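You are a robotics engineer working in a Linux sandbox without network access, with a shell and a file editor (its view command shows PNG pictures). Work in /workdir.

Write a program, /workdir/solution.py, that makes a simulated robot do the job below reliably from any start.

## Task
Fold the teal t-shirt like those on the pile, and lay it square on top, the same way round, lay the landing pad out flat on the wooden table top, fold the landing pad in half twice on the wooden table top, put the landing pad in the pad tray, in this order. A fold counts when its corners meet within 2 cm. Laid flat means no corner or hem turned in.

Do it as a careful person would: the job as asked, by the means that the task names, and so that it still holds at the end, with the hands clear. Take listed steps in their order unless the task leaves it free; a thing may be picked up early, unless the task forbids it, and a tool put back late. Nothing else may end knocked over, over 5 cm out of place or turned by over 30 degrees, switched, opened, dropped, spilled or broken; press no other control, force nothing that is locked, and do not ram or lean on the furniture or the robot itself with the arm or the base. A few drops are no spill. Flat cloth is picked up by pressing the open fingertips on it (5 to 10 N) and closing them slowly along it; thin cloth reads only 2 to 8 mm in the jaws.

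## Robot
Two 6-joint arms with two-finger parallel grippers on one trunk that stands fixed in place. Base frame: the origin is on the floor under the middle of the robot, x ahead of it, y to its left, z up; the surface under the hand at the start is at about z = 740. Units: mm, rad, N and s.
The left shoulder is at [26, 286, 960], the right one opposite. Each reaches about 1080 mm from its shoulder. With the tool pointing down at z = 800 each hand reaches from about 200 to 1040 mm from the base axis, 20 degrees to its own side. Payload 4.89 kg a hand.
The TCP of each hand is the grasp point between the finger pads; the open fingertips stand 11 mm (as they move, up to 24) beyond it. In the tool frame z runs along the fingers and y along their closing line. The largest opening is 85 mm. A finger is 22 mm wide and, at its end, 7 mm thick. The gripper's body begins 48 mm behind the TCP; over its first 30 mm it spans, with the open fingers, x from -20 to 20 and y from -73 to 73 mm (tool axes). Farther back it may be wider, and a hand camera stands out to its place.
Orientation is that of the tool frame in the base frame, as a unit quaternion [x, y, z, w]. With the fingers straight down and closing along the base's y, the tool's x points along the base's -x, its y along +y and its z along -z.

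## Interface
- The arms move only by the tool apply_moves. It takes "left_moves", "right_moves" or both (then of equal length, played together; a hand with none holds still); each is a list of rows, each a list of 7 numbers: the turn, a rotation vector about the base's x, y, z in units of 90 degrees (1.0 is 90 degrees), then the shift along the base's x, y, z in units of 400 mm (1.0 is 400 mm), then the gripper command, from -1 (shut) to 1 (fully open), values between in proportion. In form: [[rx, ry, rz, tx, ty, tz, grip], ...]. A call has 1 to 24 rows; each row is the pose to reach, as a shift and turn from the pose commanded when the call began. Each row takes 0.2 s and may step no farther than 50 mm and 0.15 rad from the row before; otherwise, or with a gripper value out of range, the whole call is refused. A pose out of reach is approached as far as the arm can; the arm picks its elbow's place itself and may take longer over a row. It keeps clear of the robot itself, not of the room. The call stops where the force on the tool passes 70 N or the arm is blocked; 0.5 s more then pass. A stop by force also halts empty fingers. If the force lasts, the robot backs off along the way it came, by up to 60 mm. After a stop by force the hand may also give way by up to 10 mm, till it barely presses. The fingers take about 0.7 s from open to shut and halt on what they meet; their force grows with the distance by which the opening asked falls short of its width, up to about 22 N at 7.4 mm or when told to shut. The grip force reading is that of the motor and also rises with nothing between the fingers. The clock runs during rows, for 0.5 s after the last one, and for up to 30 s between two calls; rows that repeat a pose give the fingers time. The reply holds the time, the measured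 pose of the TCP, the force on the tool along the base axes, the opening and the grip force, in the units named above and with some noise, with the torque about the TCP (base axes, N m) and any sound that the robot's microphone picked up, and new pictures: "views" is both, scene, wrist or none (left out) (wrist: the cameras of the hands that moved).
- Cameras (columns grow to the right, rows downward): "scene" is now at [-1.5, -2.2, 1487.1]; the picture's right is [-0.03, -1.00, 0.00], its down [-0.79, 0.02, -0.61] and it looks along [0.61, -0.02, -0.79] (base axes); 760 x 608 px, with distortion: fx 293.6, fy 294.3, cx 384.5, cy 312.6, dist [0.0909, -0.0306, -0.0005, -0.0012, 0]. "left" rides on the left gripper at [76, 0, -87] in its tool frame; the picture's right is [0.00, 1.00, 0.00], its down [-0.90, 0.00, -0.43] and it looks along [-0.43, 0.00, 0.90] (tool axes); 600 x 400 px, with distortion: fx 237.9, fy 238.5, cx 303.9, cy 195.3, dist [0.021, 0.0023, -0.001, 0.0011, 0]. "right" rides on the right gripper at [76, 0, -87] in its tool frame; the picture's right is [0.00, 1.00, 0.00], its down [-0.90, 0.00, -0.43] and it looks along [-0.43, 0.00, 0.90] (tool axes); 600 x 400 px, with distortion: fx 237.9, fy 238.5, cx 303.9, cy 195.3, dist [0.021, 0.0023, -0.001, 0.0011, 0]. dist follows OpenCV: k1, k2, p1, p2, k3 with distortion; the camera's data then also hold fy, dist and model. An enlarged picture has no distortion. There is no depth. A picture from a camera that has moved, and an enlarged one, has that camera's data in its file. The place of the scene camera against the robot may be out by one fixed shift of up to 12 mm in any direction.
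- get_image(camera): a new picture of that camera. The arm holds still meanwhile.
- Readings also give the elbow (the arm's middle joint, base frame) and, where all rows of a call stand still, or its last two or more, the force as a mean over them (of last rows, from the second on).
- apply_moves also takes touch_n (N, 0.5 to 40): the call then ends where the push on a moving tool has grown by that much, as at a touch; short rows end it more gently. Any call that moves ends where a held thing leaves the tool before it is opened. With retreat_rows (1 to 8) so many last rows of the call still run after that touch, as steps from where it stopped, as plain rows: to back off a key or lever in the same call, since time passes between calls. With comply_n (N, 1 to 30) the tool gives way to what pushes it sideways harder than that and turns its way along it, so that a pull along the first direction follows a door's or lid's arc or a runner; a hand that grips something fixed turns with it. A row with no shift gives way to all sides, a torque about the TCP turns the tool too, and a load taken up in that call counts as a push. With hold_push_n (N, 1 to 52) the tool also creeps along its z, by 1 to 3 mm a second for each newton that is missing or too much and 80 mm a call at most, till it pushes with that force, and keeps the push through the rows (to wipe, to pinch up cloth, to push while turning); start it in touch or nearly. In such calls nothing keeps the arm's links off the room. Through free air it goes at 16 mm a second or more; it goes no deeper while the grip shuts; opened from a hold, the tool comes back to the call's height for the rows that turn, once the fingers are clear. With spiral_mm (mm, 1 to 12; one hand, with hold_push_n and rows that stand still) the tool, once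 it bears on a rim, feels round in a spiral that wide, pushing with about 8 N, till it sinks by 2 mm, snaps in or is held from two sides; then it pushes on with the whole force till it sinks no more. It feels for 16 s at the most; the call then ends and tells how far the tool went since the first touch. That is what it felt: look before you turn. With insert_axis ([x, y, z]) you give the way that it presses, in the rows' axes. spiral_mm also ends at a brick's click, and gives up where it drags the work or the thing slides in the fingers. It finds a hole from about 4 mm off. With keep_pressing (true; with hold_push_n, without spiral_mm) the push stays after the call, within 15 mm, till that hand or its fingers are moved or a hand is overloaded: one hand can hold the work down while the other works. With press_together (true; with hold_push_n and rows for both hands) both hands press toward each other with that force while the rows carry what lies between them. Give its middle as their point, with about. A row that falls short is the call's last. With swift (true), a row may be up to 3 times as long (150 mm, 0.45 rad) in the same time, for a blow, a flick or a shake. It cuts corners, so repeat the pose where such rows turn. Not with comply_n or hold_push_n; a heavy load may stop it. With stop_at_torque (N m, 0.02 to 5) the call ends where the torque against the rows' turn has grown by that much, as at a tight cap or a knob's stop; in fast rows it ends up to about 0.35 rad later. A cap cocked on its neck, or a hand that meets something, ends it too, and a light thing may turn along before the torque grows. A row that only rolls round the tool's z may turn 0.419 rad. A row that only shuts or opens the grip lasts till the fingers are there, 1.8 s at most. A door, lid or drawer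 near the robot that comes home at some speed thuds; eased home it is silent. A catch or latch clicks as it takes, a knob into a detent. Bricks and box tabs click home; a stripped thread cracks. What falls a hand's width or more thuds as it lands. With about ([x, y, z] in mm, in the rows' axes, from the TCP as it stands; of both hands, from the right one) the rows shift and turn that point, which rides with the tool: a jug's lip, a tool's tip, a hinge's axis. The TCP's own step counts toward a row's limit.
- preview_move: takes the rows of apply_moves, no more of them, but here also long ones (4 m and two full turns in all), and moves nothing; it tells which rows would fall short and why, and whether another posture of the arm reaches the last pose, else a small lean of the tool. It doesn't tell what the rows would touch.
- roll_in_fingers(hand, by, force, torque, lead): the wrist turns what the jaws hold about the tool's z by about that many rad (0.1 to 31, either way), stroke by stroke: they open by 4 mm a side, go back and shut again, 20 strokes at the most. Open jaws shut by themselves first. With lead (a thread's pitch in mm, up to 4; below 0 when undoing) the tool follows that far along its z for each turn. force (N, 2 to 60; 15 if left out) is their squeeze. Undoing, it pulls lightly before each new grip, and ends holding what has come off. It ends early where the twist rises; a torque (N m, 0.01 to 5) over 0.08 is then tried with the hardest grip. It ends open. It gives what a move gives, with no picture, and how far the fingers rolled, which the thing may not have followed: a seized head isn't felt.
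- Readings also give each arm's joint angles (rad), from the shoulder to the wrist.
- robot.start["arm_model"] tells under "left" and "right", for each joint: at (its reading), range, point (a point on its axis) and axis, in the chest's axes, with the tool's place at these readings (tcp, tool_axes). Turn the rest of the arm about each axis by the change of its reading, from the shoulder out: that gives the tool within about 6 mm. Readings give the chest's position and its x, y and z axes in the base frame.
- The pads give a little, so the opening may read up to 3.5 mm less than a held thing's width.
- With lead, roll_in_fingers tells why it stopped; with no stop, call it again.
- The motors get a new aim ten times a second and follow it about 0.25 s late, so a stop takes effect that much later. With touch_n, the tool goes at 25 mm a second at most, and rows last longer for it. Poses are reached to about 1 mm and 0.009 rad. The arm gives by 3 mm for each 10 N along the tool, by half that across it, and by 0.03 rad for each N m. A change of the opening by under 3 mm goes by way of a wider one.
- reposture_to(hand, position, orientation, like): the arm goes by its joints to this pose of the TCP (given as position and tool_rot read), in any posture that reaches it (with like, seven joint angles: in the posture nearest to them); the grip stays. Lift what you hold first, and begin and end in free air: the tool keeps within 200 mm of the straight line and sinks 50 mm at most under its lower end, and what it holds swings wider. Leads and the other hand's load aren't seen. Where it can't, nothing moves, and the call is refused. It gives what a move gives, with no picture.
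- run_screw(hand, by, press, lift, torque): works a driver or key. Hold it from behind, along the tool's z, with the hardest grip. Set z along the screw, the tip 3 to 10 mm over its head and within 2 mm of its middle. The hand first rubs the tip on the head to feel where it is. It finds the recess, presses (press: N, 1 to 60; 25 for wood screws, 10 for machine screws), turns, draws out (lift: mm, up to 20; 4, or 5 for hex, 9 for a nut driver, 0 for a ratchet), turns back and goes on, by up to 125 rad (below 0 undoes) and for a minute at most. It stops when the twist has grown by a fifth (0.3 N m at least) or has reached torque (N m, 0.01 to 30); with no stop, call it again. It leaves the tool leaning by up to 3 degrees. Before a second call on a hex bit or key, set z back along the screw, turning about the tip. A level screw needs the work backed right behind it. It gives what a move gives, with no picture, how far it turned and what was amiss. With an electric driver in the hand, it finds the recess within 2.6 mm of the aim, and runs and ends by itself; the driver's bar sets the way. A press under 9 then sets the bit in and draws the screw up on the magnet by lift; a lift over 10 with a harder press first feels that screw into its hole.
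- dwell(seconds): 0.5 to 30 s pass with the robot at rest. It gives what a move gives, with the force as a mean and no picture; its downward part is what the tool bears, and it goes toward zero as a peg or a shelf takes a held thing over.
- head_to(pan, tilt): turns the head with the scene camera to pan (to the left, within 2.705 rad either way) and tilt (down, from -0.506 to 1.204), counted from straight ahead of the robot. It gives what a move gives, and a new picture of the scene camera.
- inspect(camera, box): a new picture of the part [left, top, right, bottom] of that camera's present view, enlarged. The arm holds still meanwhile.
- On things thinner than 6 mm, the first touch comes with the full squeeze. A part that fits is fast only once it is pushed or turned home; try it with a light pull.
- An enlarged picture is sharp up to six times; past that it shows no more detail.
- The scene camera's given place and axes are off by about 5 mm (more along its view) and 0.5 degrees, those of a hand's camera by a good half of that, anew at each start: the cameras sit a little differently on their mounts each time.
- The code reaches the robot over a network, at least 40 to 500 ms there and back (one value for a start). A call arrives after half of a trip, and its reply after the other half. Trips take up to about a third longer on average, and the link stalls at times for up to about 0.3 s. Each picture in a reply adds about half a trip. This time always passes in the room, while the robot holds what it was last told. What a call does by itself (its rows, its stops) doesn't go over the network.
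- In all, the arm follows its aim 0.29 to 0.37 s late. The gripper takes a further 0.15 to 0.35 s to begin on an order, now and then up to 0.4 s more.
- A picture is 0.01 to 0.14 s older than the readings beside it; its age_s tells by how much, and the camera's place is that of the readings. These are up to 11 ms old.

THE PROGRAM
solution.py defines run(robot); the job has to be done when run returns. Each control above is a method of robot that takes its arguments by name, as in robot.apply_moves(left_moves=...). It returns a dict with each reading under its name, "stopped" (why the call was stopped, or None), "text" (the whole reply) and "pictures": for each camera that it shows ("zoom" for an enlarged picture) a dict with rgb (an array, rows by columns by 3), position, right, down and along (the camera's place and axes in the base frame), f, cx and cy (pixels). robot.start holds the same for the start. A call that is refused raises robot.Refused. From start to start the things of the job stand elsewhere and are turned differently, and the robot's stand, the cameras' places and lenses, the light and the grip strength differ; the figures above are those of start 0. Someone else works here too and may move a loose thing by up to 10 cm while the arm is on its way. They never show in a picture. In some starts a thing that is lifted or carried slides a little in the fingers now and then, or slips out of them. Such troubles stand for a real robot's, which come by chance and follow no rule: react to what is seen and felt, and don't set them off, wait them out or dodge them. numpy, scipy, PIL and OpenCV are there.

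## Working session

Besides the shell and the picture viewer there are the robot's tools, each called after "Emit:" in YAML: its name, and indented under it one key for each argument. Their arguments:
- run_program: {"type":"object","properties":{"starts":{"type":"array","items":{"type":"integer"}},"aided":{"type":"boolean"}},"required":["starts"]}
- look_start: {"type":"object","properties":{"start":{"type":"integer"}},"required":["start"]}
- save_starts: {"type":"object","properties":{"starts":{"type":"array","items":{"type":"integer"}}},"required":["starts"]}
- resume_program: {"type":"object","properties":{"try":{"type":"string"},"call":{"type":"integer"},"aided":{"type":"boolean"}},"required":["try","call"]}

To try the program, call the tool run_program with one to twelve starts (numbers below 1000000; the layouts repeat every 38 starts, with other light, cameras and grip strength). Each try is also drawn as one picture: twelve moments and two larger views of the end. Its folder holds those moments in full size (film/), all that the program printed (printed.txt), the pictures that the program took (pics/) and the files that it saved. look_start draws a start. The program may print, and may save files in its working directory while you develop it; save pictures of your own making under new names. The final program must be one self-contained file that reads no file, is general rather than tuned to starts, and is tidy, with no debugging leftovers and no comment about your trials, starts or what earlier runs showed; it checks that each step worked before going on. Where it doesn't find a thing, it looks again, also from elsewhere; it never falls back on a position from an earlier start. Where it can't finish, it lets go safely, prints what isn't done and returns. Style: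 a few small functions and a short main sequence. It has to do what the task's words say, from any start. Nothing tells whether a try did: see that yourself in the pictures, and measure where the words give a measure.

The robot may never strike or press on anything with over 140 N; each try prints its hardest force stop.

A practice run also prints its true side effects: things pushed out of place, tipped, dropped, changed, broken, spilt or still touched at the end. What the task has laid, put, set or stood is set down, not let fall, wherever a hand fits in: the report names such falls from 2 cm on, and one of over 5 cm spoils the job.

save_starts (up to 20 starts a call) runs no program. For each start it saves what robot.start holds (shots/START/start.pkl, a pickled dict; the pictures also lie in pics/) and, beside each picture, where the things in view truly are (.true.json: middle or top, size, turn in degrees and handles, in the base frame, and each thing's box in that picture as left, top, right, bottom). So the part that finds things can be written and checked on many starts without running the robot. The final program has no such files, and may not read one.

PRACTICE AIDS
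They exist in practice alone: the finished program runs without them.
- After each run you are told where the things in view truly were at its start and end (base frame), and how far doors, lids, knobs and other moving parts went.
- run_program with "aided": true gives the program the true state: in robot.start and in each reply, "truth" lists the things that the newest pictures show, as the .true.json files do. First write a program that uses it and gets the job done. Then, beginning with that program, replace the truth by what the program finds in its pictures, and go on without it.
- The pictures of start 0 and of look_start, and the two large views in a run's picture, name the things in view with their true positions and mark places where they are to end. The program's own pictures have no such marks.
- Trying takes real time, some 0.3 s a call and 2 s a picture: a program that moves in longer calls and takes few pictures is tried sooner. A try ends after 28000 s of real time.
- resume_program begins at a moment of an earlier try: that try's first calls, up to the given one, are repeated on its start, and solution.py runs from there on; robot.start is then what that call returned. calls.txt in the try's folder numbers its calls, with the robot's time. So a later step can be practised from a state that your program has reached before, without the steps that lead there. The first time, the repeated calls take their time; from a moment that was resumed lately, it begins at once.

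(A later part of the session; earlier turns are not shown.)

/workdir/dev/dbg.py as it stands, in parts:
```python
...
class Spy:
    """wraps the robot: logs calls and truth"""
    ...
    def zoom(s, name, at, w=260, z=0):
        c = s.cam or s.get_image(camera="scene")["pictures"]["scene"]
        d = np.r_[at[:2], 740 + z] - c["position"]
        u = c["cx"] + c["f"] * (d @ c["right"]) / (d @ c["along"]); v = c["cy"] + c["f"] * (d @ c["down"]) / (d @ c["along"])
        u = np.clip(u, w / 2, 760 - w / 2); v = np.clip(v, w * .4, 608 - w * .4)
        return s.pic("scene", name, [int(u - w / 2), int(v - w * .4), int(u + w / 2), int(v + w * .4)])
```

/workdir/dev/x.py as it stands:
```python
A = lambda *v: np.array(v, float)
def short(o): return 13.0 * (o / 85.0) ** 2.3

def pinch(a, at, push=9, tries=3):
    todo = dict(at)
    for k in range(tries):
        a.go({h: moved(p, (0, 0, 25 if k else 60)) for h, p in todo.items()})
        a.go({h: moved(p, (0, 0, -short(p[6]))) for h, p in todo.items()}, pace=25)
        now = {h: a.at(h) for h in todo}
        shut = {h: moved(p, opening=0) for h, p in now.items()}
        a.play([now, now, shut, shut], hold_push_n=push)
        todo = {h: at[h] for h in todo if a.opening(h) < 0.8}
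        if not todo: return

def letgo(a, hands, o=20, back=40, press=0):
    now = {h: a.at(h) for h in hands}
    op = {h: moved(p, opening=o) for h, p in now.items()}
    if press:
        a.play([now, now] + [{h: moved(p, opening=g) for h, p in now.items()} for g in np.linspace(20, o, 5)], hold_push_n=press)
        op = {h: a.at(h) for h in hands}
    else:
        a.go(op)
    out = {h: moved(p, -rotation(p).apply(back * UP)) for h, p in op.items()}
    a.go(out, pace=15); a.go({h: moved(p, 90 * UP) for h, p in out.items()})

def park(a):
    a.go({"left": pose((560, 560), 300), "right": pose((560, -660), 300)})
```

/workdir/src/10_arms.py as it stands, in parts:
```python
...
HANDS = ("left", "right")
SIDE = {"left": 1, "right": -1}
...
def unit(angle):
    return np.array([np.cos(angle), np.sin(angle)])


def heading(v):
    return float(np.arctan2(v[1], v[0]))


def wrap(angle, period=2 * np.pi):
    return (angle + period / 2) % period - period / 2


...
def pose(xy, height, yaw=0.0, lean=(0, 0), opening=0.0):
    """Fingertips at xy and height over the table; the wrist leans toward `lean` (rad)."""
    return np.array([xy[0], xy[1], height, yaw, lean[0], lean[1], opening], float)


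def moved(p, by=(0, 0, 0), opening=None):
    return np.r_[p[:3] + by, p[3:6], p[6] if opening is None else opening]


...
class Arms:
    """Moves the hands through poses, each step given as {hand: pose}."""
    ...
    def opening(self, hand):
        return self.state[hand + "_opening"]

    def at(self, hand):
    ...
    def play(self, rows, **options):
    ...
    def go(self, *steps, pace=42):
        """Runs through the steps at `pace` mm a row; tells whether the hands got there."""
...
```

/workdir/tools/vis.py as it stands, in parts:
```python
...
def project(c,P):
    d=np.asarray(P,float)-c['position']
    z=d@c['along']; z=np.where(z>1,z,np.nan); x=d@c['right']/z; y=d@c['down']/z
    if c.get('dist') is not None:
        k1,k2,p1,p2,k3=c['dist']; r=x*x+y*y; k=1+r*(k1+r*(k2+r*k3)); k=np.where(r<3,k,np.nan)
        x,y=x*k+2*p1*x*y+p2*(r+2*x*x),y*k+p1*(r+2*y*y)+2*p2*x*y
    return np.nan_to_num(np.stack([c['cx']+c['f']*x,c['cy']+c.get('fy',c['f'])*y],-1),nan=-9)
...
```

View /workdir/my/m0.png

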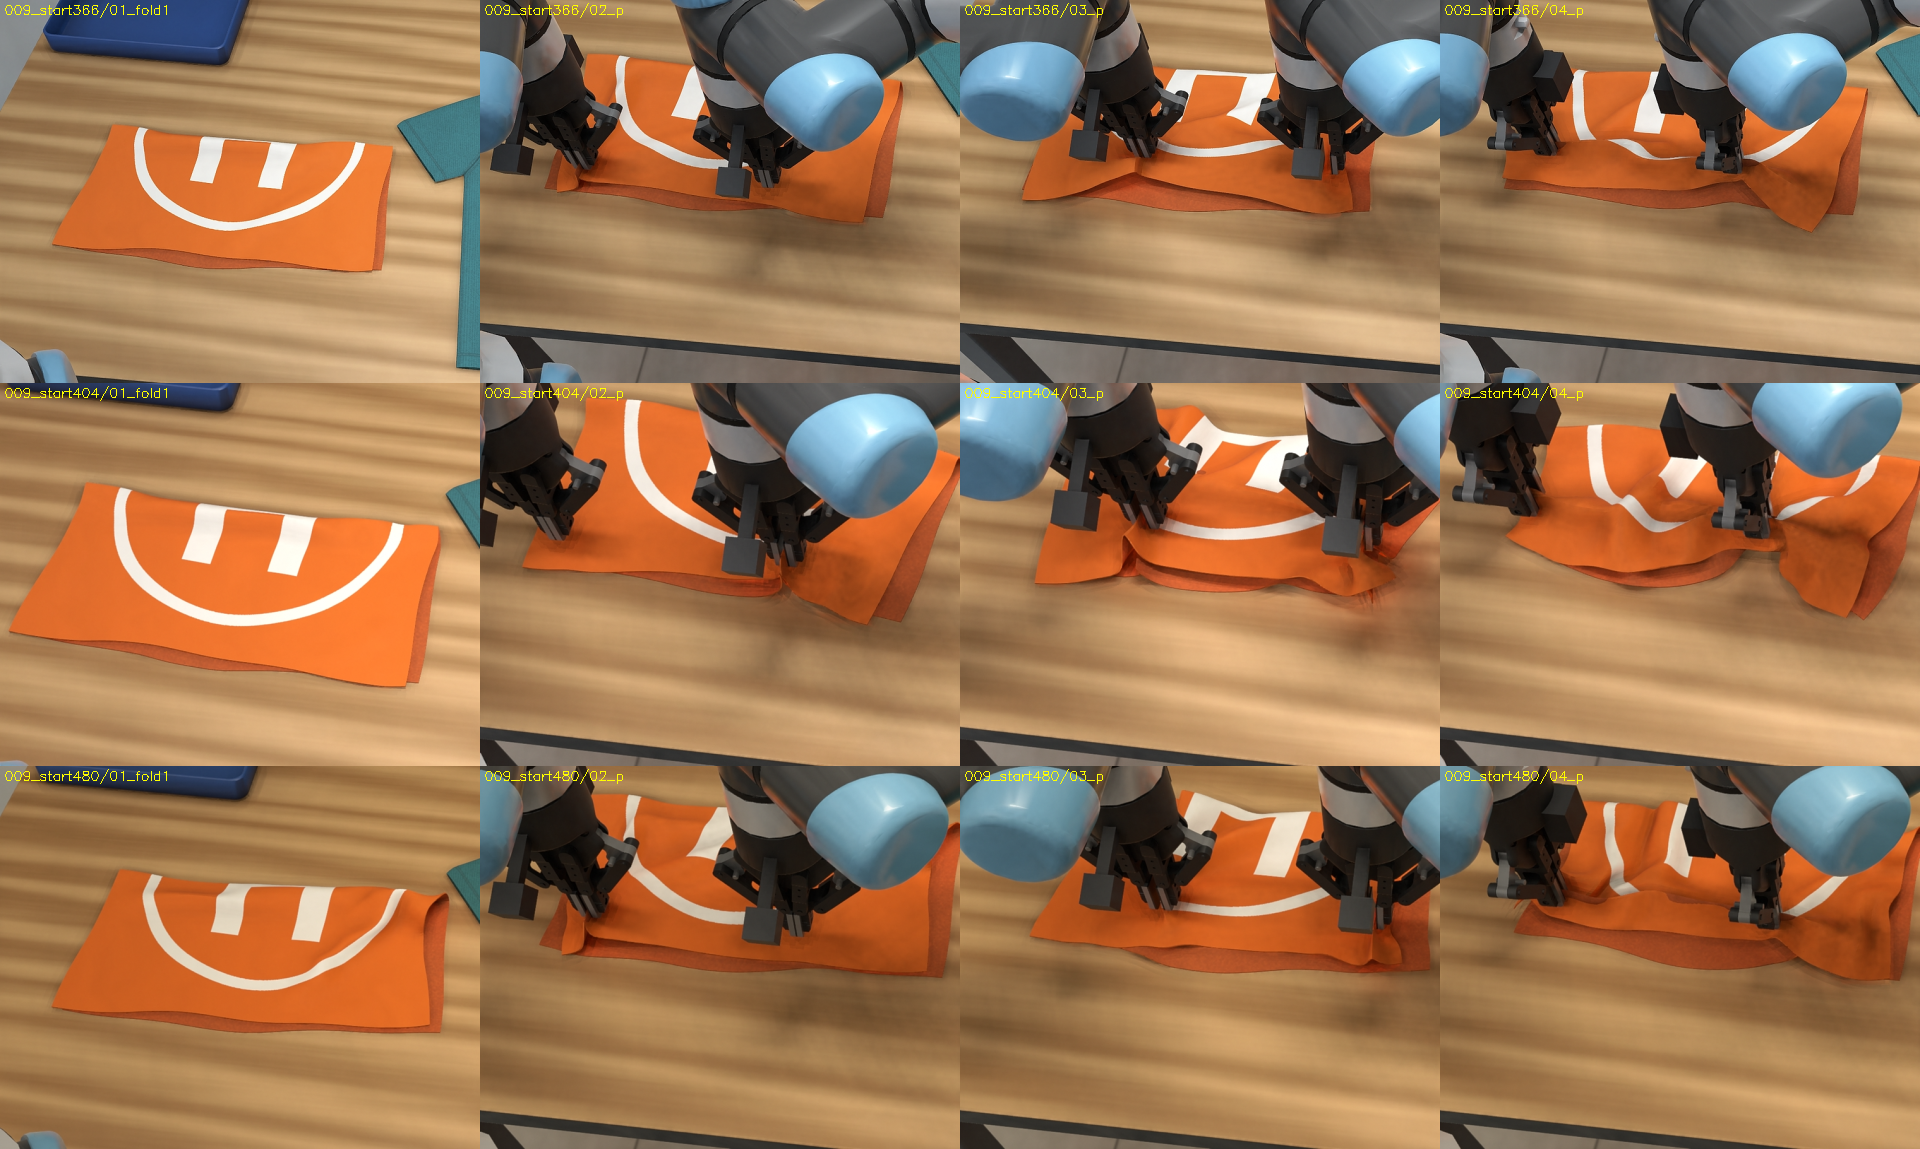

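```bash
cd /workdir && cat > tools/crop.py <<'E'
import sys,pickle,cv2,numpy as np
sys.path.insert(0,'tools'); from vis import *
# crop.py out cols width x0 x1 y0 y1 files(pkl)
out=sys.argv[1]; cols,w,x0,x1,y0,y1=map(int,sys.argv[2:8]); ims=[]
for f in sys.argv[8:]:
    c=pickle.load(open(f,'rb')); uv=project(c,[(x,y,742) for x in(x0,x1) for y in (y0,y1)])
    a,b=np.maximum(uv.min(0),0).astype(int),uv.max(0).astype(int)
    im=c['rgb'][a[1]:b[1],a[0]:b[0],::-1]; im=cv2.resize(im,(w,int(w*im.shape[0]/im.shape[1])),interpolation=cv2.INTER_AREA)
    cv2.putText(im,f.split('start')[-1][:-4],(4,14),0,.45,(0,255,255),1); ims.append(im)
rows=[]
for k in range(0,len(ims),cols):
    r=ims[k:k+cols]; H=max(i.shape[0] for i in r)
    rows.append(np.hstack([np.pad(i,((0,H-i.shape[0]),(0,0),(0,0))) for i in r]+[np.zeros((H,w,3),np.uint8)]*(cols-len(r))))
cv2.imwrite(out,np.vstack(rows))
E
python3 tools/crop.py my/m0.png 4 450 385 530 30 470 runs/009_start{252,290,328,442,518,556,594}/0[2-5]*.pkl; grep -h hold runs/009_start{252,366,480,594}/log.txt
```

```text
   hold #3 t=12 w=36 l [464 400 766] F[ 0 -2  1] o2.7 g10 r [436  59 766] F[-3  0 12] o2.6 g10
   hold #13 t=41 w=89 l [464 386 766] F[-1 -2  6] o0.0 g1 r [463 186 766] F[-1  0  4] o2.0 g16
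   hold #17 t=45 w=102 l [466 386 764] F[0 0 0] o47.7 g0 r [463 186 764] F[0 0 3] o47.7 g0
   hold #22 t=54 w=118 l [487 301 766] F[  2 -24   4] o2.3 g44 r [487 115 767] F[-2 26  4] o2.5 g44
   hold #26 t=59 w=132 l [487 309 763] F[0 1 4] o48.1 g0 r [487 107 764] F[0 0 2] o47.7 g0
   hold #31 t=72 w=158 l [481 385 768] F[0 0 5] o2.4 g9 r [481 186 766] F[ 0 -1  6] o2.0 g44
   hold #35 t=77 w=170 l [482 384 765] F[ 0  0 -1] o48.5 g0 r [481 186 764] F[0 0 1] o48.5 g0
   hold #40 t=89 w=194 l [461 307 766] F[-1  0  5] o2.8 g5 r [460 107 771] F[2 2 6] o2.2 g44
   hold #44 t=94 w=208 l [461 307 763] F[-1  0  4] o48.0 g1 r [460 107 766] F[0 0 0] o49.0 g0
   hold #3 t=12 w=32 l [464 400 766] F[ 0 -1  2] o2.8 g8 r [438  54 766] F[-4 -3 15] o3.2 g3
   hold #13 t=42 w=89 l [459 393 767] F[ 0 -7  5] o2.6 g22 r [458 199 766] F[ 0  5 10] o1.5 g1
   hold #17 t=48 w=106 l [459 393 765] F[-1  0  1] o48.3 g0 r [459 198 764] F[0 0 2] o48.4 g0
   hold #22 t=60 w=129 l [482 315 766] F[-5 -4 24] o2.4 g4 r [479 117 766] F[1 4 5] o10.3 g21
   hold #26 t=67 w=149 l [481 317 764] F[-1  1  3] o48.3 g0 r [478 116 764] F[1 1 4] o48.4 g0
   hold #31 t=82 w=174 l [475 394 766] F[2 1 2] o2.6 g3 r [472 194 766] F[2 2 7] o2.9 g6
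   hold #35 t=87 w=189 l [476 393 764] F[0 0 1] o48.6 g0 r [472 195 764] F[1 0 3] o48.0 g0
   hold #40 t=99 w=214 l [454 312 766] F[1 0 5] o8.1 g5 r [455 118 768] F[0 1 9] o4.7 g22
   hold #44 t=104 w=230 l [453 312 765] F[1 0 0] o48.2 g0 r [454 118 764] F[-1  0  2] o48.7 g0
   hold #3 t=13 w=33 l [463 400 766] F[ 0 -3  4] o2.9 g8 r [437  59 766] F[1 2 6] o2.2 g18
   hold #13 t=41 w=91 l [470 378 767] F[ 1 -1  2] o2.4 g21 r [469 190 767] F[-2  1  5] o2.4 g1
   hold #17 t=46 w=105 l [470 378 764] F[0 0 3] o49.0 g1 r [470 190 764] F[1 1 3] o48.3 g0
   hold #22 t=55 w=124 l [492 302 766] F[ -1 -10  21] o11.2 g20 r [493 108 766] F[-1  9 15] o8.3 g13
   hold #26 t=62 w=148 l [493 304 763] F[-1 -1  5] o48.1 g0 r [494 106 764] F[-1  0  3] o47.9 g0
   hold #31 t=77 w=181 l [485 384 767] F[2 0 3] o2.9 g21 r [484 185 766] F[-3  0 14] o3.4 g4
   hold #35 t=83 w=201 l [485 384 764] F[0 0 2] o47.9 g0 r [484 185 764] F[ 1 -1  3] o48.3 g0
   hold #40 t=93 w=222 l [463 302 767] F[ 0 -2  3] o3.1 g21 r [465 106 767] F[-1  1  3] o3.0 g21
   hold #44 t=98 w=239 l [463 301 763] F[-1  0  2] o47.6 g0 r [466 105 765] F[1 0 3] o48.4 g0
   hold #3 t=13 w=41 l [465 398 766] F[ 0 -1  1] o2.4 g23 r [436  57 766] F[-3  1 13] o4.7 g3
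   hold #13 t=40 w=92 l [462 394 766] F[ 0  0 30] o5.5 g0 r [464 196 767] F[-1  1  2] o10.5 g2
   hold #17 t=47 w=110 l [462 394 764] F[-2 -1  1] o48.8 g0 r [463 196 764] F[-1  1  2] o48.6 g0
   hold #22 t=58 w=129 l [487 312 766] F[ 4 -2  5] o2.4 g9 r [487 116 767] F[-1  4  5] o2.6 g22
   hold #26 t=64 w=148 l [486 312 763] F[ 0 -1  4] o47.7 g0 r [488 115 764] F[0 1 2] o47.5 g0
   hold #31 t=76 w=166 l [479 394 766] F[4 1 8] o1.2 g23 r [478 196 766] F[-1 -1  2] o2.3 g9
   hold #35 t=84 w=187 l [479 394 764] F[1 0 2] o48.3 g0 r [478 196 764] F[1 0 3] o48.1 g0
   hold #40 t=94 w=205 l [457 314 766] F[-1  1  9] o2.4 g23 r [457 116 767] F[1 0 3] o2.7 g8
   hold #44 t=101 w=224 l [458 314 764] F[0 0 2] o47.9 g0 r [457 117 764] F[0 0 3] o48.1 g0
```

View /workdir/my/m0.png

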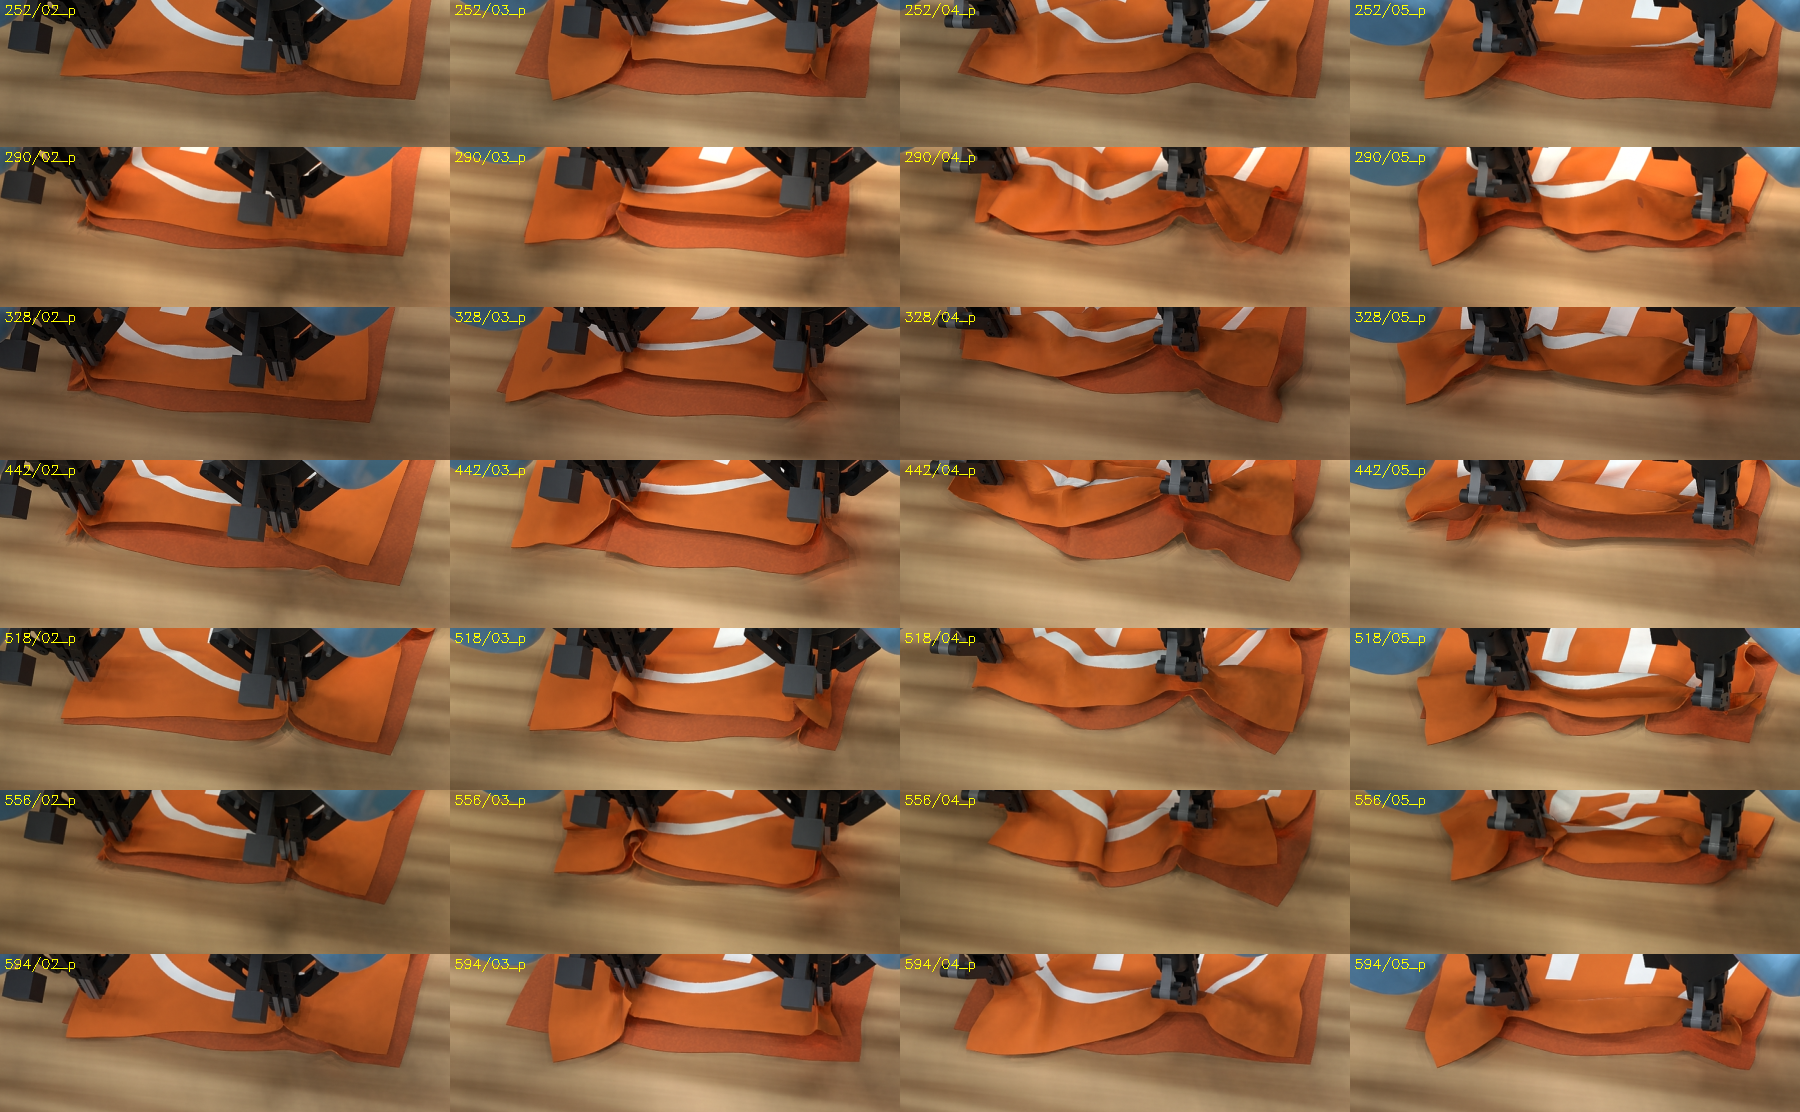

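```bash
cd /workdir
cat > dev/e8.py <<'E'

def pinch2(a, at, push, slow=0):
    a.go({h: moved(p, (0, 0, 40)) for h, p in at.items()})
    a.go({h: moved(p, (0, 0, -short(p[6]))) for h, p in at.items()}, pace=25)
    now = {h: a.at(h) for h in at}
    a.play([now, now] + [{h: moved(p, opening=p[6] * f) for h, p in now.items()} for f in np.r_[np.linspace(1, 0, slow + 2)[1:], 0]], hold_push_n=push)


def run(robot):
    s = Spy(robot); a = Arms(s); var = s.k // 38 - 6
    C3 = lambda: np.array(s.truth["landing pad"]["own_corners"])
    C = lambda: C3()[:, :2]
    c = C(); m = c.mean(0); th = heading(c[3] - c[2]) - np.pi / 2
    kind = var % 3
    def two(c, th, u, z, t=0, o=0, w=0, turn=0):
        U, V = unit(th), unit(th + np.pi / 2)
        v = (158, 174, 174)[kind] + w
        yaw = (0, np.pi / 2, np.pi / 4 + turn)[kind]
        return {h: pose(c + u * U + SIDE[h] * v * V, z, th + SIDE[h] * yaw * (1, -1, 1)[kind], t * U * (h == "right"), o) for h in HANDS}
    u0 = (174, 158, 174)[kind]
    m = (c[2] + c[3]) / 2 - 190 * unit(th)
    if kind == 2:
        pinch(a, {"right": pose(m + 120 * unit(th) - 120 * unit(th + np.pi / 2), 2, th, opening=48)})
        p = a.at("right"); a.go({"right": moved(p, (10, 0, 15))}, {"right": moved(p, (45, 0, 10))}, pace=15); letgo(a, ["right"], 48)
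        c = C(); print("moved")
        P = {h: pose(c[i] - 21 * unit(th + SIDE[h] * np.pi / 4), 0, th + SIDE[h] * np.pi / 4, opening=78) for h, i in zip(HANDS, (3, 2))}
        pinch(a, P, 6)
    else:
        pinch(a, two(m, th, u0, 2, o=48))
    c1 = A(600, 130)
    a.go(two(m, th, u0 + 20, 60), two(c1, 0, u0 - 8, 55), pace=20)
    c = C(); th = heading(c[0] - c[1]) - np.pi / 2; c1 = (c[0] + c[1]) / 2 + 190 * unit(th)
    t = -.6 * (var // 3 % 2); q = -np.pi / 2 * (var >= 6)
    a.go(two(c1, th, 100, 120), two(c1, th, 0, 130, t / 2, turn=q / 2), two(c1, th, -100, 80, t, turn=q), two(c1, th, -u0 + 10, 14, t, turn=q), pace=20)
    s.zoom("held", c1 - (100, 0), 200)
    letgo(a, HANDS, 30); park(a); s.zoom("fold1", c1 - (100, 0), 200)
    c = C(); print("FOLD", kind, t, q, c[3] - c[0], c[2] - c[1])
    for r in range(4):
        k = (var + 2 * r + (var >= 8) * (r > 1)) % 8
        c = C(); P = {}
        for h, ij in zip(HANDS, ((0, 3), (1, 2))):
            q = c[list(ij)]; side = SIDE[h] * unit(th + np.pi / 2); out = -unit(th); dg = (side + out) / 2 ** .5
            if k < 4:
                d, o = ((12, 64), (20, 80), (20, 80), (28, 85))[k]
                P[h] = pose(q.mean(0) - d * dg, 0, wrap(heading(dg), np.pi), opening=o)
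            else:
                lean = (.05, .09, .14, .08)[k - 4]; D = dg if k == 7 else out
                e = q.mean(0) + D * ((q - q.mean(0)) @ D).max() - (0 if k == 7 else 28) * side
                P[h] = pose(e - 22 * D, 4, wrap(heading(D) + np.pi / 2 + SIDE[h] * .8, np.pi) - SIDE[h] * .8, lean * D, 56)
        pinch2(a, P, 6, 4 * (k == 2))
        low = {h: a.at(h) for h in HANDS}
        for _ in range(2): a.go({h: moved(p, (5, -3 * SIDE[h], 40)) for h, p in low.items()}, pace=20)
        s.zoom("p%d" % k, c.mean(0), 200); z = C3()[:, 2] - 740
        print("RES", k, r, "L", z[[0, 3]], a.opening("left"), c[3] - c[0], "R", z[[1, 2]], a.opening("right"), c[2] - c[1])
        a.go({h: moved(p, (0, 0, 5)) for h, p in low.items()})
        letgo(a, HANDS, 40)
    park(a); s.zoom("end", c1, 200)
E
cat src/10_arms.py dev/dbg.py dev/x.py dev/e8.py > solution.py; python3 -c "print([0+38*(6+i) for i in range(12)])"
```

```text
[228, 266, 304, 342, 380, 418, 456, 494, 532, 570, 608, 646]
```

Emit:
run_program:
  starts: [228,266,304,342,380,418,456,494,532,570,608,646]
  aided: true

```text
start 228: the program ran to its end; ended at 100 s after 56 calls; force stops 0; side effects: none; picture: runs/010_start228/film.png
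truly, at the start (base frame, mm): teal t-shirt middle [606.0, -300.0, 742.0], its own corners (two of the hem, then the upper outer ends) [[375.0, -133.0, 742.0], [375.0, -466.0, 742.0], [721.0, -552.0, 743.0], [721.0, -47.0, 743.0]], the middle of its top edge [809.0, -300.0, 742.0], 100% lying open; landing pad middle [520.0, 118.0, 741.0], its own corners [[302.0, 285.0, 731.0], [355.0, -93.0, 741.0], [729.0, -44.0, 744.0], [675.0, 334.0, 741.0]], 100% lying open; wooden table top top [705.0, -300.0, 740.0], turned -90.0 degrees; pad tray top [910.0, 336.0, 744.0], turned -171.0 degrees
truly, at the end (base frame, mm): teal t-shirt middle [540.0, -180.0, 746.0], its own corners (two of the hem, then the upper outer ends) [[369.0, -60.0, 742.0], [418.0, -390.0, 743.0], [751.0, -328.0, 743.0], [425.0, 17.0, 768.0]], the middle of its top edge [646.0, -84.0, 742.0], 73% lying open; landing pad middle [495.0, 157.0, 745.0], its own corners [[439.0, 349.0, 741.0], [421.0, -20.0, 741.0], [464.0, 44.0, 767.0], [475.0, 339.0, 747.0]], 40% lying open; wooden table top top [705.0, -300.0, 740.0], turned -90.0 degrees; pad tray top [910.0, 336.0, 744.0], turned -171.0 degrees; folded teal t-shirt middle [545.0, -704.0, 771.0], turned -89.0 degrees; folded teal t-shirt middle [555.0, -700.0, 750.0], turned -91.0 degrees

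start 266: the program ran to its end; ended at 106 s after 53 calls; force stops 0; side effects: none; picture: runs/010_start266/film.png
truly, at the start (base frame, mm): teal t-shirt middle [606.0, -300.0, 742.0], its own corners (two of the hem, then the upper outer ends) [[375.0, -133.0, 742.0], [375.0, -466.0, 742.0], [721.0, -552.0, 743.0], [721.0, -47.0, 743.0]], the middle of its top edge [809.0, -300.0, 742.0], 100% lying open; landing pad middle [520.0, 118.0, 741.0], its own corners [[302.0, 285.0, 731.0], [355.0, -93.0, 741.0], [729.0, -44.0, 744.0], [675.0, 334.0, 741.0]], 100% lying open; wooden table top top [705.0, -300.0, 740.0], turned -90.0 degrees; pad tray top [910.0, 336.0, 744.0], turned -171.0 degrees
truly, at the end (base frame, mm): teal t-shirt middle [606.0, -300.0, 742.0], its own corners (two of the hem, then the upper outer ends) [[375.0, -133.0, 742.0], [375.0, -466.0, 742.0], [721.0, -552.0, 743.0], [720.0, -48.0, 742.0]], the middle of its top edge [809.0, -300.0, 742.0], 100% lying open; landing pad middle [510.0, 137.0, 746.0], its own corners [[455.0, 339.0, 764.0], [444.0, -28.0, 745.0], [468.0, -73.0, 759.0], [425.0, 285.0, 741.0]], 47% lying open; wooden table top top [705.0, -300.0, 740.0], turned -90.0 degrees; pad tray top [910.0, 336.0, 744.0], turned -171.0 degrees; folded teal t-shirt middle [545.0, -704.0, 771.0], turned -89.0 degrees; folded teal t-shirt middle [555.0, -700.0, 750.0], turned -91.0 degrees

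start 304: the program ran to its end; ended at 123 s after 60 calls; force stops 0; side effects: none; picture: runs/010_start304/film.png
truly, at the start (base frame, mm): teal t-shirt middle [606.0, -300.0, 742.0], its own corners (two of the hem, then the upper outer ends) [[375.0, -133.0, 742.0], [375.0, -466.0, 742.0], [721.0, -552.0, 743.0], [721.0, -47.0, 743.0]], the middle of its top edge [809.0, -300.0, 742.0], 100% lying open; landing pad middle [520.0, 118.0, 741.0], its own corners [[302.0, 285.0, 731.0], [355.0, -93.0, 741.0], [729.0, -44.0, 744.0], [675.0, 334.0, 741.0]], 100% lying open; wooden table top top [705.0, -300.0, 740.0], turned -90.0 degrees; pad tray top [910.0, 336.0, 744.0], turned -171.0 degrees; folded teal t-shirt middle [545.0, -704.0, 771.0], turned -89.0 degrees; folded teal t-shirt middle [555.0, -700.0, 750.0], turned -91.0 degrees
truly, at the end (base frame, mm): teal t-shirt middle [606.0, -300.0, 742.0], its own corners (two of the hem, then the upper outer ends) [[375.0, -133.0, 742.0], [375.0, -466.0, 742.0], [721.0, -552.0, 743.0], [721.0, -47.0, 742.0]], the middle of its top edge [809.0, -300.0, 742.0], 100% lying open; landing pad middle [468.0, 127.0, 745.0], its own corners [[410.0, 306.0, 741.0], [398.0, -52.0, 741.0], [383.0, -53.0, 755.0], [379.0, 299.0, 743.0]], 48% lying open; wooden table top top [705.0, -300.0, 740.0], turned -90.0 degrees; pad tray top [910.0, 336.0, 744.0], turned -171.0 degrees; folded teal t-shirt middle [545.0, -704.0, 771.0], turned -89.0 degrees; folded teal t-shirt middle [555.0, -700.0, 750.0], turned -91.0 degrees

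start 342: the program ran to its end; ended at 108 s after 56 calls; force stops 0; side effects: none; picture: runs/010_start342/film.png
truly, at the start (base frame, mm): teal t-shirt middle [606.0, -300.0, 742.0], its own corners (two of the hem, then the upper outer ends) [[375.0, -133.0, 742.0], [375.0, -467.0, 742.0], [721.0, -552.0, 743.0], [721.0, -48.0, 743.0]], the middle of its top edge [809.0, -300.0, 742.0], 100% lying open; landing pad middle [520.0, 118.0, 741.0], its own corners [[302.0, 285.0, 731.0], [355.0, -93.0, 741.0], [729.0, -45.0, 744.0], [675.0, 334.0, 741.0]], 100% lying open; wooden table top top [705.0, -300.0, 740.0], turned -90.0 degrees; pad tray top [910.0, 336.0, 744.0], turned -171.0 degrees; folded teal t-shirt middle [545.0, -705.0, 771.0], turned -89.0 degrees; folded teal t-shirt middle [555.0, -701.0, 750.0], turned -91.0 degrees
truly, at the end (base frame, mm): teal t-shirt middle [538.0, -176.0, 747.0], its own corners (two of the hem, then the upper outer ends) [[356.0, -64.0, 742.0], [426.0, -390.0, 742.0], [752.0, -321.0, 742.0], [456.0, 5.0, 768.0]], the middle of its top edge [639.0, -79.0, 742.0], 72% lying open; landing pad middle [472.0, 146.0, 747.0], its own corners [[397.0, 331.0, 743.0], [413.0, -29.0, 749.0], [436.0, 29.0, 781.0], [442.0, 308.0, 768.0]], 36% lying open; wooden table top top [705.0, -300.0, 740.0], turned -90.0 degrees; pad tray top [910.0, 336.0, 744.0], turned -171.0 degrees; folded teal t-shirt middle [545.0, -705.0, 771.0], turned -89.0 degrees; folded teal t-shirt middle [555.0, -701.0, 750.0], turned -91.0 degrees

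start 380: the program ran to its end; ended at 112 s after 53 calls; force stops 0; side effects: none; picture: runs/010_start380/film.png
truly, at the start (base frame, mm): teal t-shirt middle [606.0, -300.0, 742.0], its own corners (two of the hem, then the upper outer ends) [[375.0, -133.0, 742.0], [375.0, -467.0, 742.0], [721.0, -552.0, 743.0], [721.0, -48.0, 743.0]], the middle of its top edge [809.0, -300.0, 742.0], 100% lying open; landing pad middle [520.0, 118.0, 741.0], its own corners [[302.0, 285.0, 731.0], [355.0, -93.0, 741.0], [729.0, -45.0, 744.0], [675.0, 334.0, 741.0]], 100% lying open; wooden table top top [705.0, -300.0, 740.0], turned -90.0 degrees; pad tray top [910.0, 336.0, 744.0], turned -171.0 degrees
truly, at the end (base frame, mm): teal t-shirt middle [606.0, -300.0, 742.0], its own corners (two of the hem, then the upper outer ends) [[375.0, -133.0, 742.0], [375.0, -467.0, 742.0], [721.0, -552.0, 743.0], [720.0, -48.0, 743.0]], the middle of its top edge [809.0, -300.0, 742.0], 100% lying open; landing pad middle [518.0, 134.0, 748.0], its own corners [[456.0, 320.0, 741.0], [437.0, -45.0, 741.0], [411.0, -19.0, 742.0], [511.0, 326.0, 759.0]], 40% lying open; wooden table top top [705.0, -300.0, 740.0], turned -90.0 degrees; pad tray top [910.0, 336.0, 744.0], turned -171.0 degrees; folded teal t-shirt middle [545.0, -705.0, 771.0], turned -89.0 degrees; folded teal t-shirt middle [555.0, -701.0, 750.0], turned -91.0 degrees

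start 418: the program ran to its end; ended at 142 s after 60 calls; force stops 0; side effects: none; picture: runs/010_start418/film.png
truly, at the start (base frame, mm): teal t-shirt middle [606.0, -300.0, 742.0], its own corners (two of the hem, then the upper outer ends) [[375.0, -133.0, 742.0], [375.0, -466.0, 742.0], [721.0, -552.0, 743.0], [721.0, -47.0, 743.0]], the middle of its top edge [809.0, -300.0, 742.0], 100% lying open; landing pad middle [520.0, 118.0, 741.0], its own corners [[302.0, 285.0, 731.0], [355.0, -93.0, 741.0], [729.0, -44.0, 744.0], [675.0, 334.0, 741.0]], 100% lying open; wooden table top top [705.0, -300.0, 740.0], turned -90.0 degrees; pad tray top [910.0, 336.0, 744.0], turned -171.0 degrees; pad tray middle [910.0, 336.0, 757.0], turned -171.0 degrees
truly, at the end (base frame, mm): teal t-shirt middle [606.0, -300.0, 742.0], its own corners (two of the hem, then the upper outer ends) [[375.0, -133.0, 742.0], [375.0, -466.0, 742.0], [721.0, -552.0, 743.0], [721.0, -47.0, 742.0]], the middle of its top edge [809.0, -300.0, 742.0], 100% lying open; landing pad middle [451.0, 132.0, 747.0], its own corners [[416.0, 319.0, 750.0], [374.0, -28.0, 741.0], [370.0, -44.0, 762.0], [400.0, 315.0, 741.0]], 41% lying open; wooden table top top [705.0, -300.0, 740.0], turned -90.0 degrees; pad tray top [910.0, 336.0, 744.0], turned -171.0 degrees; folded teal t-shirt middle [545.0, -704.0, 771.0], turned -89.0 degrees; folded teal t-shirt middle [555.0, -700.0, 750.0], turned -91.0 degrees

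start 456: the program ran to its end; ended at 112 s after 56 calls; force stops 0; side effects: none; picture: runs/010_start456/film.png
truly, at the start (base frame, mm): teal t-shirt middle [606.0, -300.0, 742.0], its own corners (two of the hem, then the upper outer ends) [[375.0, -133.0, 742.0], [375.0, -466.0, 742.0], [721.0, -552.0, 743.0], [721.0, -47.0, 743.0]], the middle of its top edge [809.0, -300.0, 742.0], 100% lying open; landing pad middle [520.0, 118.0, 741.0], its own corners [[302.0, 285.0, 731.0], [355.0, -93.0, 741.0], [729.0, -44.0, 744.0], [675.0, 334.0, 741.0]], 100% lying open; wooden table top top [705.0, -300.0, 740.0], turned -90.0 degrees; pad tray top [910.0, 336.0, 744.0], turned -171.0 degrees; folded teal t-shirt middle [545.0, -704.0, 771.0], turned -89.0 degrees; folded teal t-shirt middle [555.0, -700.0, 750.0], turned -91.0 degrees; pad tray middle [910.0, 336.0, 757.0], turned -171.0 degrees
truly, at the end (base frame, mm): teal t-shirt middle [545.0, -183.0, 746.0], its own corners (two of the hem, then the upper outer ends) [[375.0, -65.0, 742.0], [421.0, -395.0, 742.0], [763.0, -322.0, 743.0], [423.0, 18.0, 751.0]], the middle of its top edge [648.0, -82.0, 742.0], 74% lying open; landing pad middle [491.0, 160.0, 745.0], its own corners [[437.0, 348.0, 741.0], [441.0, -23.0, 741.0], [456.0, 48.0, 762.0], [465.0, 334.0, 741.0]], 41% lying open; wooden table top top [705.0, -300.0, 740.0], turned -90.0 degrees; pad tray top [910.0, 336.0, 744.0], turned -171.0 degrees; folded teal t-shirt middle [545.0, -704.0, 771.0], turned -89.0 degrees; folded teal t-shirt middle [555.0, -700.0, 750.0], turned -91.0 degrees

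start 494: the program ran to its end; ended at 101 s after 53 calls; force stops 0; side effects: none; picture: runs/010_start494/film.png
truly, at the start (base frame, mm): teal t-shirt middle [606.0, -300.0, 742.0], its own corners (two of the hem, then the upper outer ends) [[375.0, -133.0, 742.0], [375.0, -466.0, 742.0], [721.0, -552.0, 743.0], [721.0, -47.0, 743.0]], the middle of its top edge [809.0, -300.0, 742.0], 100% lying open; landing pad middle [520.0, 118.0, 741.0], its own corners [[302.0, 285.0, 731.0], [355.0, -93.0, 741.0], [729.0, -44.0, 744.0], [675.0, 334.0, 741.0]], 100% lying open; wooden table top top [705.0, -300.0, 740.0], turned -90.0 degrees; pad tray top [910.0, 336.0, 744.0], turned -171.0 degrees
truly, at the end (base frame, mm): teal t-shirt middle [606.0, -300.0, 742.0], its own corners (two of the hem, then the upper outer ends) [[375.0, -133.0, 742.0], [375.0, -466.0, 742.0], [721.0, -552.0, 743.0], [720.0, -48.0, 742.0]], the middle of its top edge [809.0, -300.0, 742.0], 100% lying open; landing pad middle [532.0, 140.0, 746.0], its own corners [[458.0, 319.0, 743.0], [471.0, -35.0, 746.0], [508.0, -26.0, 771.0], [504.0, 323.0, 750.0]], 41% lying open; wooden table top top [705.0, -300.0, 740.0], turned -90.0 degrees; pad tray top [910.0, 336.0, 744.0], turned -171.0 degrees; folded teal t-shirt middle [545.0, -704.0, 771.0], turned -89.0 degrees; folded teal t-shirt middle [555.0, -700.0, 750.0], turned -91.0 degrees

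start 532: the program ran to its end; ended at 127 s after 60 calls; force stops 0; side effects: none; picture: runs/010_start532/film.png
truly, at the start (base frame, mm): teal t-shirt middle [606.0, -300.0, 742.0], its own corners (two of the hem, then the upper outer ends) [[375.0, -133.0, 742.0], [375.0, -467.0, 742.0], [721.0, -552.0, 743.0], [721.0, -48.0, 743.0]], the middle of its top edge [809.0, -300.0, 742.0], 100% lying open; landing pad middle [520.0, 118.0, 741.0], its own corners [[302.0, 285.0, 731.0], [355.0, -93.0, 741.0], [729.0, -45.0, 744.0], [675.0, 334.0, 741.0]], 100% lying open; wooden table top top [705.0, -300.0, 740.0], turned -90.0 degrees; pad tray top [910.0, 336.0, 744.0], turned -171.0 degrees
truly, at the end (base frame, mm): teal t-shirt middle [606.0, -300.0, 742.0], its own corners (two of the hem, then the upper outer ends) [[375.0, -133.0, 742.0], [375.0, -467.0, 742.0], [721.0, -552.0, 743.0], [721.0, -48.0, 742.0]], the middle of its top edge [809.0, -300.0, 742.0], 100% lying open; landing pad middle [487.0, 137.0, 744.0], its own corners [[424.0, 317.0, 750.0], [432.0, -41.0, 741.0], [472.0, -48.0, 750.0], [454.0, 317.0, 753.0]], 43% lying open; wooden table top top [705.0, -300.0, 740.0], turned -90.0 degrees; pad tray top [910.0, 336.0, 744.0], turned -171.0 degrees; folded teal t-shirt middle [545.0, -705.0, 771.0], turned -89.0 degrees; folded teal t-shirt middle [555.0, -701.0, 750.0], turned -91.0 degrees

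start 570: the program ran to its end; ended at 106 s after 56 calls; force stops 0; side effects: none; picture: runs/010_start570/film.png
truly, at the start (base frame, mm): teal t-shirt middle [606.0, -300.0, 742.0], its own corners (two of the hem, then the upper outer ends) [[375.0, -133.0, 742.0], [375.0, -467.0, 742.0], [721.0, -552.0, 743.0], [721.0, -48.0, 743.0]], the middle of its top edge [809.0, -300.0, 742.0], 100% lying open; landing pad middle [520.0, 118.0, 741.0], its own corners [[302.0, 285.0, 731.0], [355.0, -93.0, 741.0], [729.0, -45.0, 744.0], [675.0, 334.0, 741.0]], 100% lying open; wooden table top top [705.0, -300.0, 740.0], turned -90.0 degrees; pad tray top [910.0, 336.0, 744.0], turned -171.0 degrees; folded teal t-shirt middle [545.0, -705.0, 771.0], turned -89.0 degrees; folded teal t-shirt middle [555.0, -701.0, 750.0], turned -91.0 degrees
truly, at the end (base frame, mm): teal t-shirt middle [613.0, -273.0, 742.0], its own corners (two of the hem, then the upper outer ends) [[372.0, -122.0, 742.0], [394.0, -454.0, 743.0], [740.0, -518.0, 742.0], [715.0, -15.0, 741.0]], the middle of its top edge [814.0, -261.0, 742.0], 100% lying open; landing pad middle [511.0, 135.0, 747.0], its own corners [[406.0, 305.0, 741.0], [472.0, -53.0, 741.0], [528.0, -41.0, 764.0], [477.0, 268.0, 775.0]], 38% lying open; wooden table top top [705.0, -300.0, 740.0], turned -90.0 degrees; pad tray top [910.0, 336.0, 744.0], turned -171.0 degrees; folded teal t-shirt middle [545.0, -705.0, 771.0], turned -89.0 degrees; folded teal t-shirt middle [555.0, -701.0, 750.0], turned -91.0 degrees

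start 608: the program ran to its end; ended at 104 s after 53 calls; force stops 0; side effects: none; picture: runs/010_start608/film.png
truly, at the start (base frame, mm): teal t-shirt middle [606.0, -300.0, 742.0], its own corners (two of the hem, then the upper outer ends) [[375.0, -133.0, 742.0], [375.0, -466.0, 742.0], [721.0, -552.0, 743.0], [721.0, -47.0, 743.0]], the middle of its top edge [809.0, -300.0, 742.0], 100% lying open; landing pad middle [520.0, 118.0, 741.0], its own corners [[302.0, 285.0, 731.0], [355.0, -93.0, 741.0], [729.0, -44.0, 744.0], [675.0, 334.0, 741.0]], 100% lying open; wooden table top top [705.0, -300.0, 740.0], turned -90.0 degrees; pad tray top [910.0, 336.0, 744.0], turned -171.0 degrees; pad tray middle [910.0, 336.0, 757.0], turned -171.0 degrees
truly, at the end (base frame, mm): teal t-shirt middle [614.0, -269.0, 744.0], its own corners (two of the hem, then the upper outer ends) [[413.0, -93.0, 742.0], [386.0, -425.0, 742.0], [742.0, -516.0, 742.0], [673.0, -27.0, 741.0]], the middle of its top edge [801.0, -256.0, 742.0], 97% lying open; landing pad middle [524.0, 152.0, 745.0], its own corners [[449.0, 332.0, 749.0], [449.0, -30.0, 741.0], [479.0, -22.0, 760.0], [492.0, 328.0, 770.0]], 41% lying open; wooden table top top [705.0, -300.0, 740.0], turned -90.0 degrees; pad tray top [910.0, 336.0, 744.0], turned -171.0 degrees; folded teal t-shirt middle [545.0, -704.0, 771.0], turned -89.0 degrees; folded teal t-shirt middle [555.0, -700.0, 750.0], turned -91.0 degrees

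start 646: the program ran to its end; ended at 125 s after 60 calls; force stops 0; side effects: none; picture: runs/010_start646/film.png
truly, at the start (base frame, mm): teal t-shirt middle [606.0, -300.0, 742.0], its own corners (two of the hem, then the upper outer ends) [[375.0, -133.0, 742.0], [375.0, -466.0, 742.0], [721.0, -552.0, 743.0], [721.0, -47.0, 743.0]], the middle of its top edge [809.0, -300.0, 742.0], 100% lying open; landing pad middle [520.0, 118.0, 741.0], its own corners [[302.0, 285.0, 731.0], [355.0, -93.0, 741.0], [729.0, -44.0, 744.0], [675.0, 334.0, 741.0]], 100% lying open; wooden table top top [705.0, -300.0, 740.0], turned -90.0 degrees; pad tray top [910.0, 336.0, 744.0], turned -171.0 degrees
truly, at the end (base frame, mm): teal t-shirt middle [606.0, -300.0, 742.0], its own corners (two of the hem, then the upper outer ends) [[375.0, -133.0, 742.0], [375.0, -466.0, 742.0], [721.0, -552.0, 743.0], [721.0, -47.0, 742.0]], the middle of its top edge [809.0, -300.0, 742.0], 100% lying open; landing pad middle [503.0, 122.0, 746.0], its own corners [[404.0, 294.0, 741.0], [459.0, -69.0, 742.0], [499.0, -53.0, 766.0], [472.0, 296.0, 761.0]], 39% lying open; wooden table top top [705.0, -300.0, 740.0], turned -90.0 degrees; pad tray top [910.0, 336.0, 744.0], turned -171.0 degrees; folded teal t-shirt middle [545.0, -704.0, 771.0], turned -89.0 degrees; folded teal t-shirt middle [555.0, -700.0, 750.0], turned -91.0 degrees
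```

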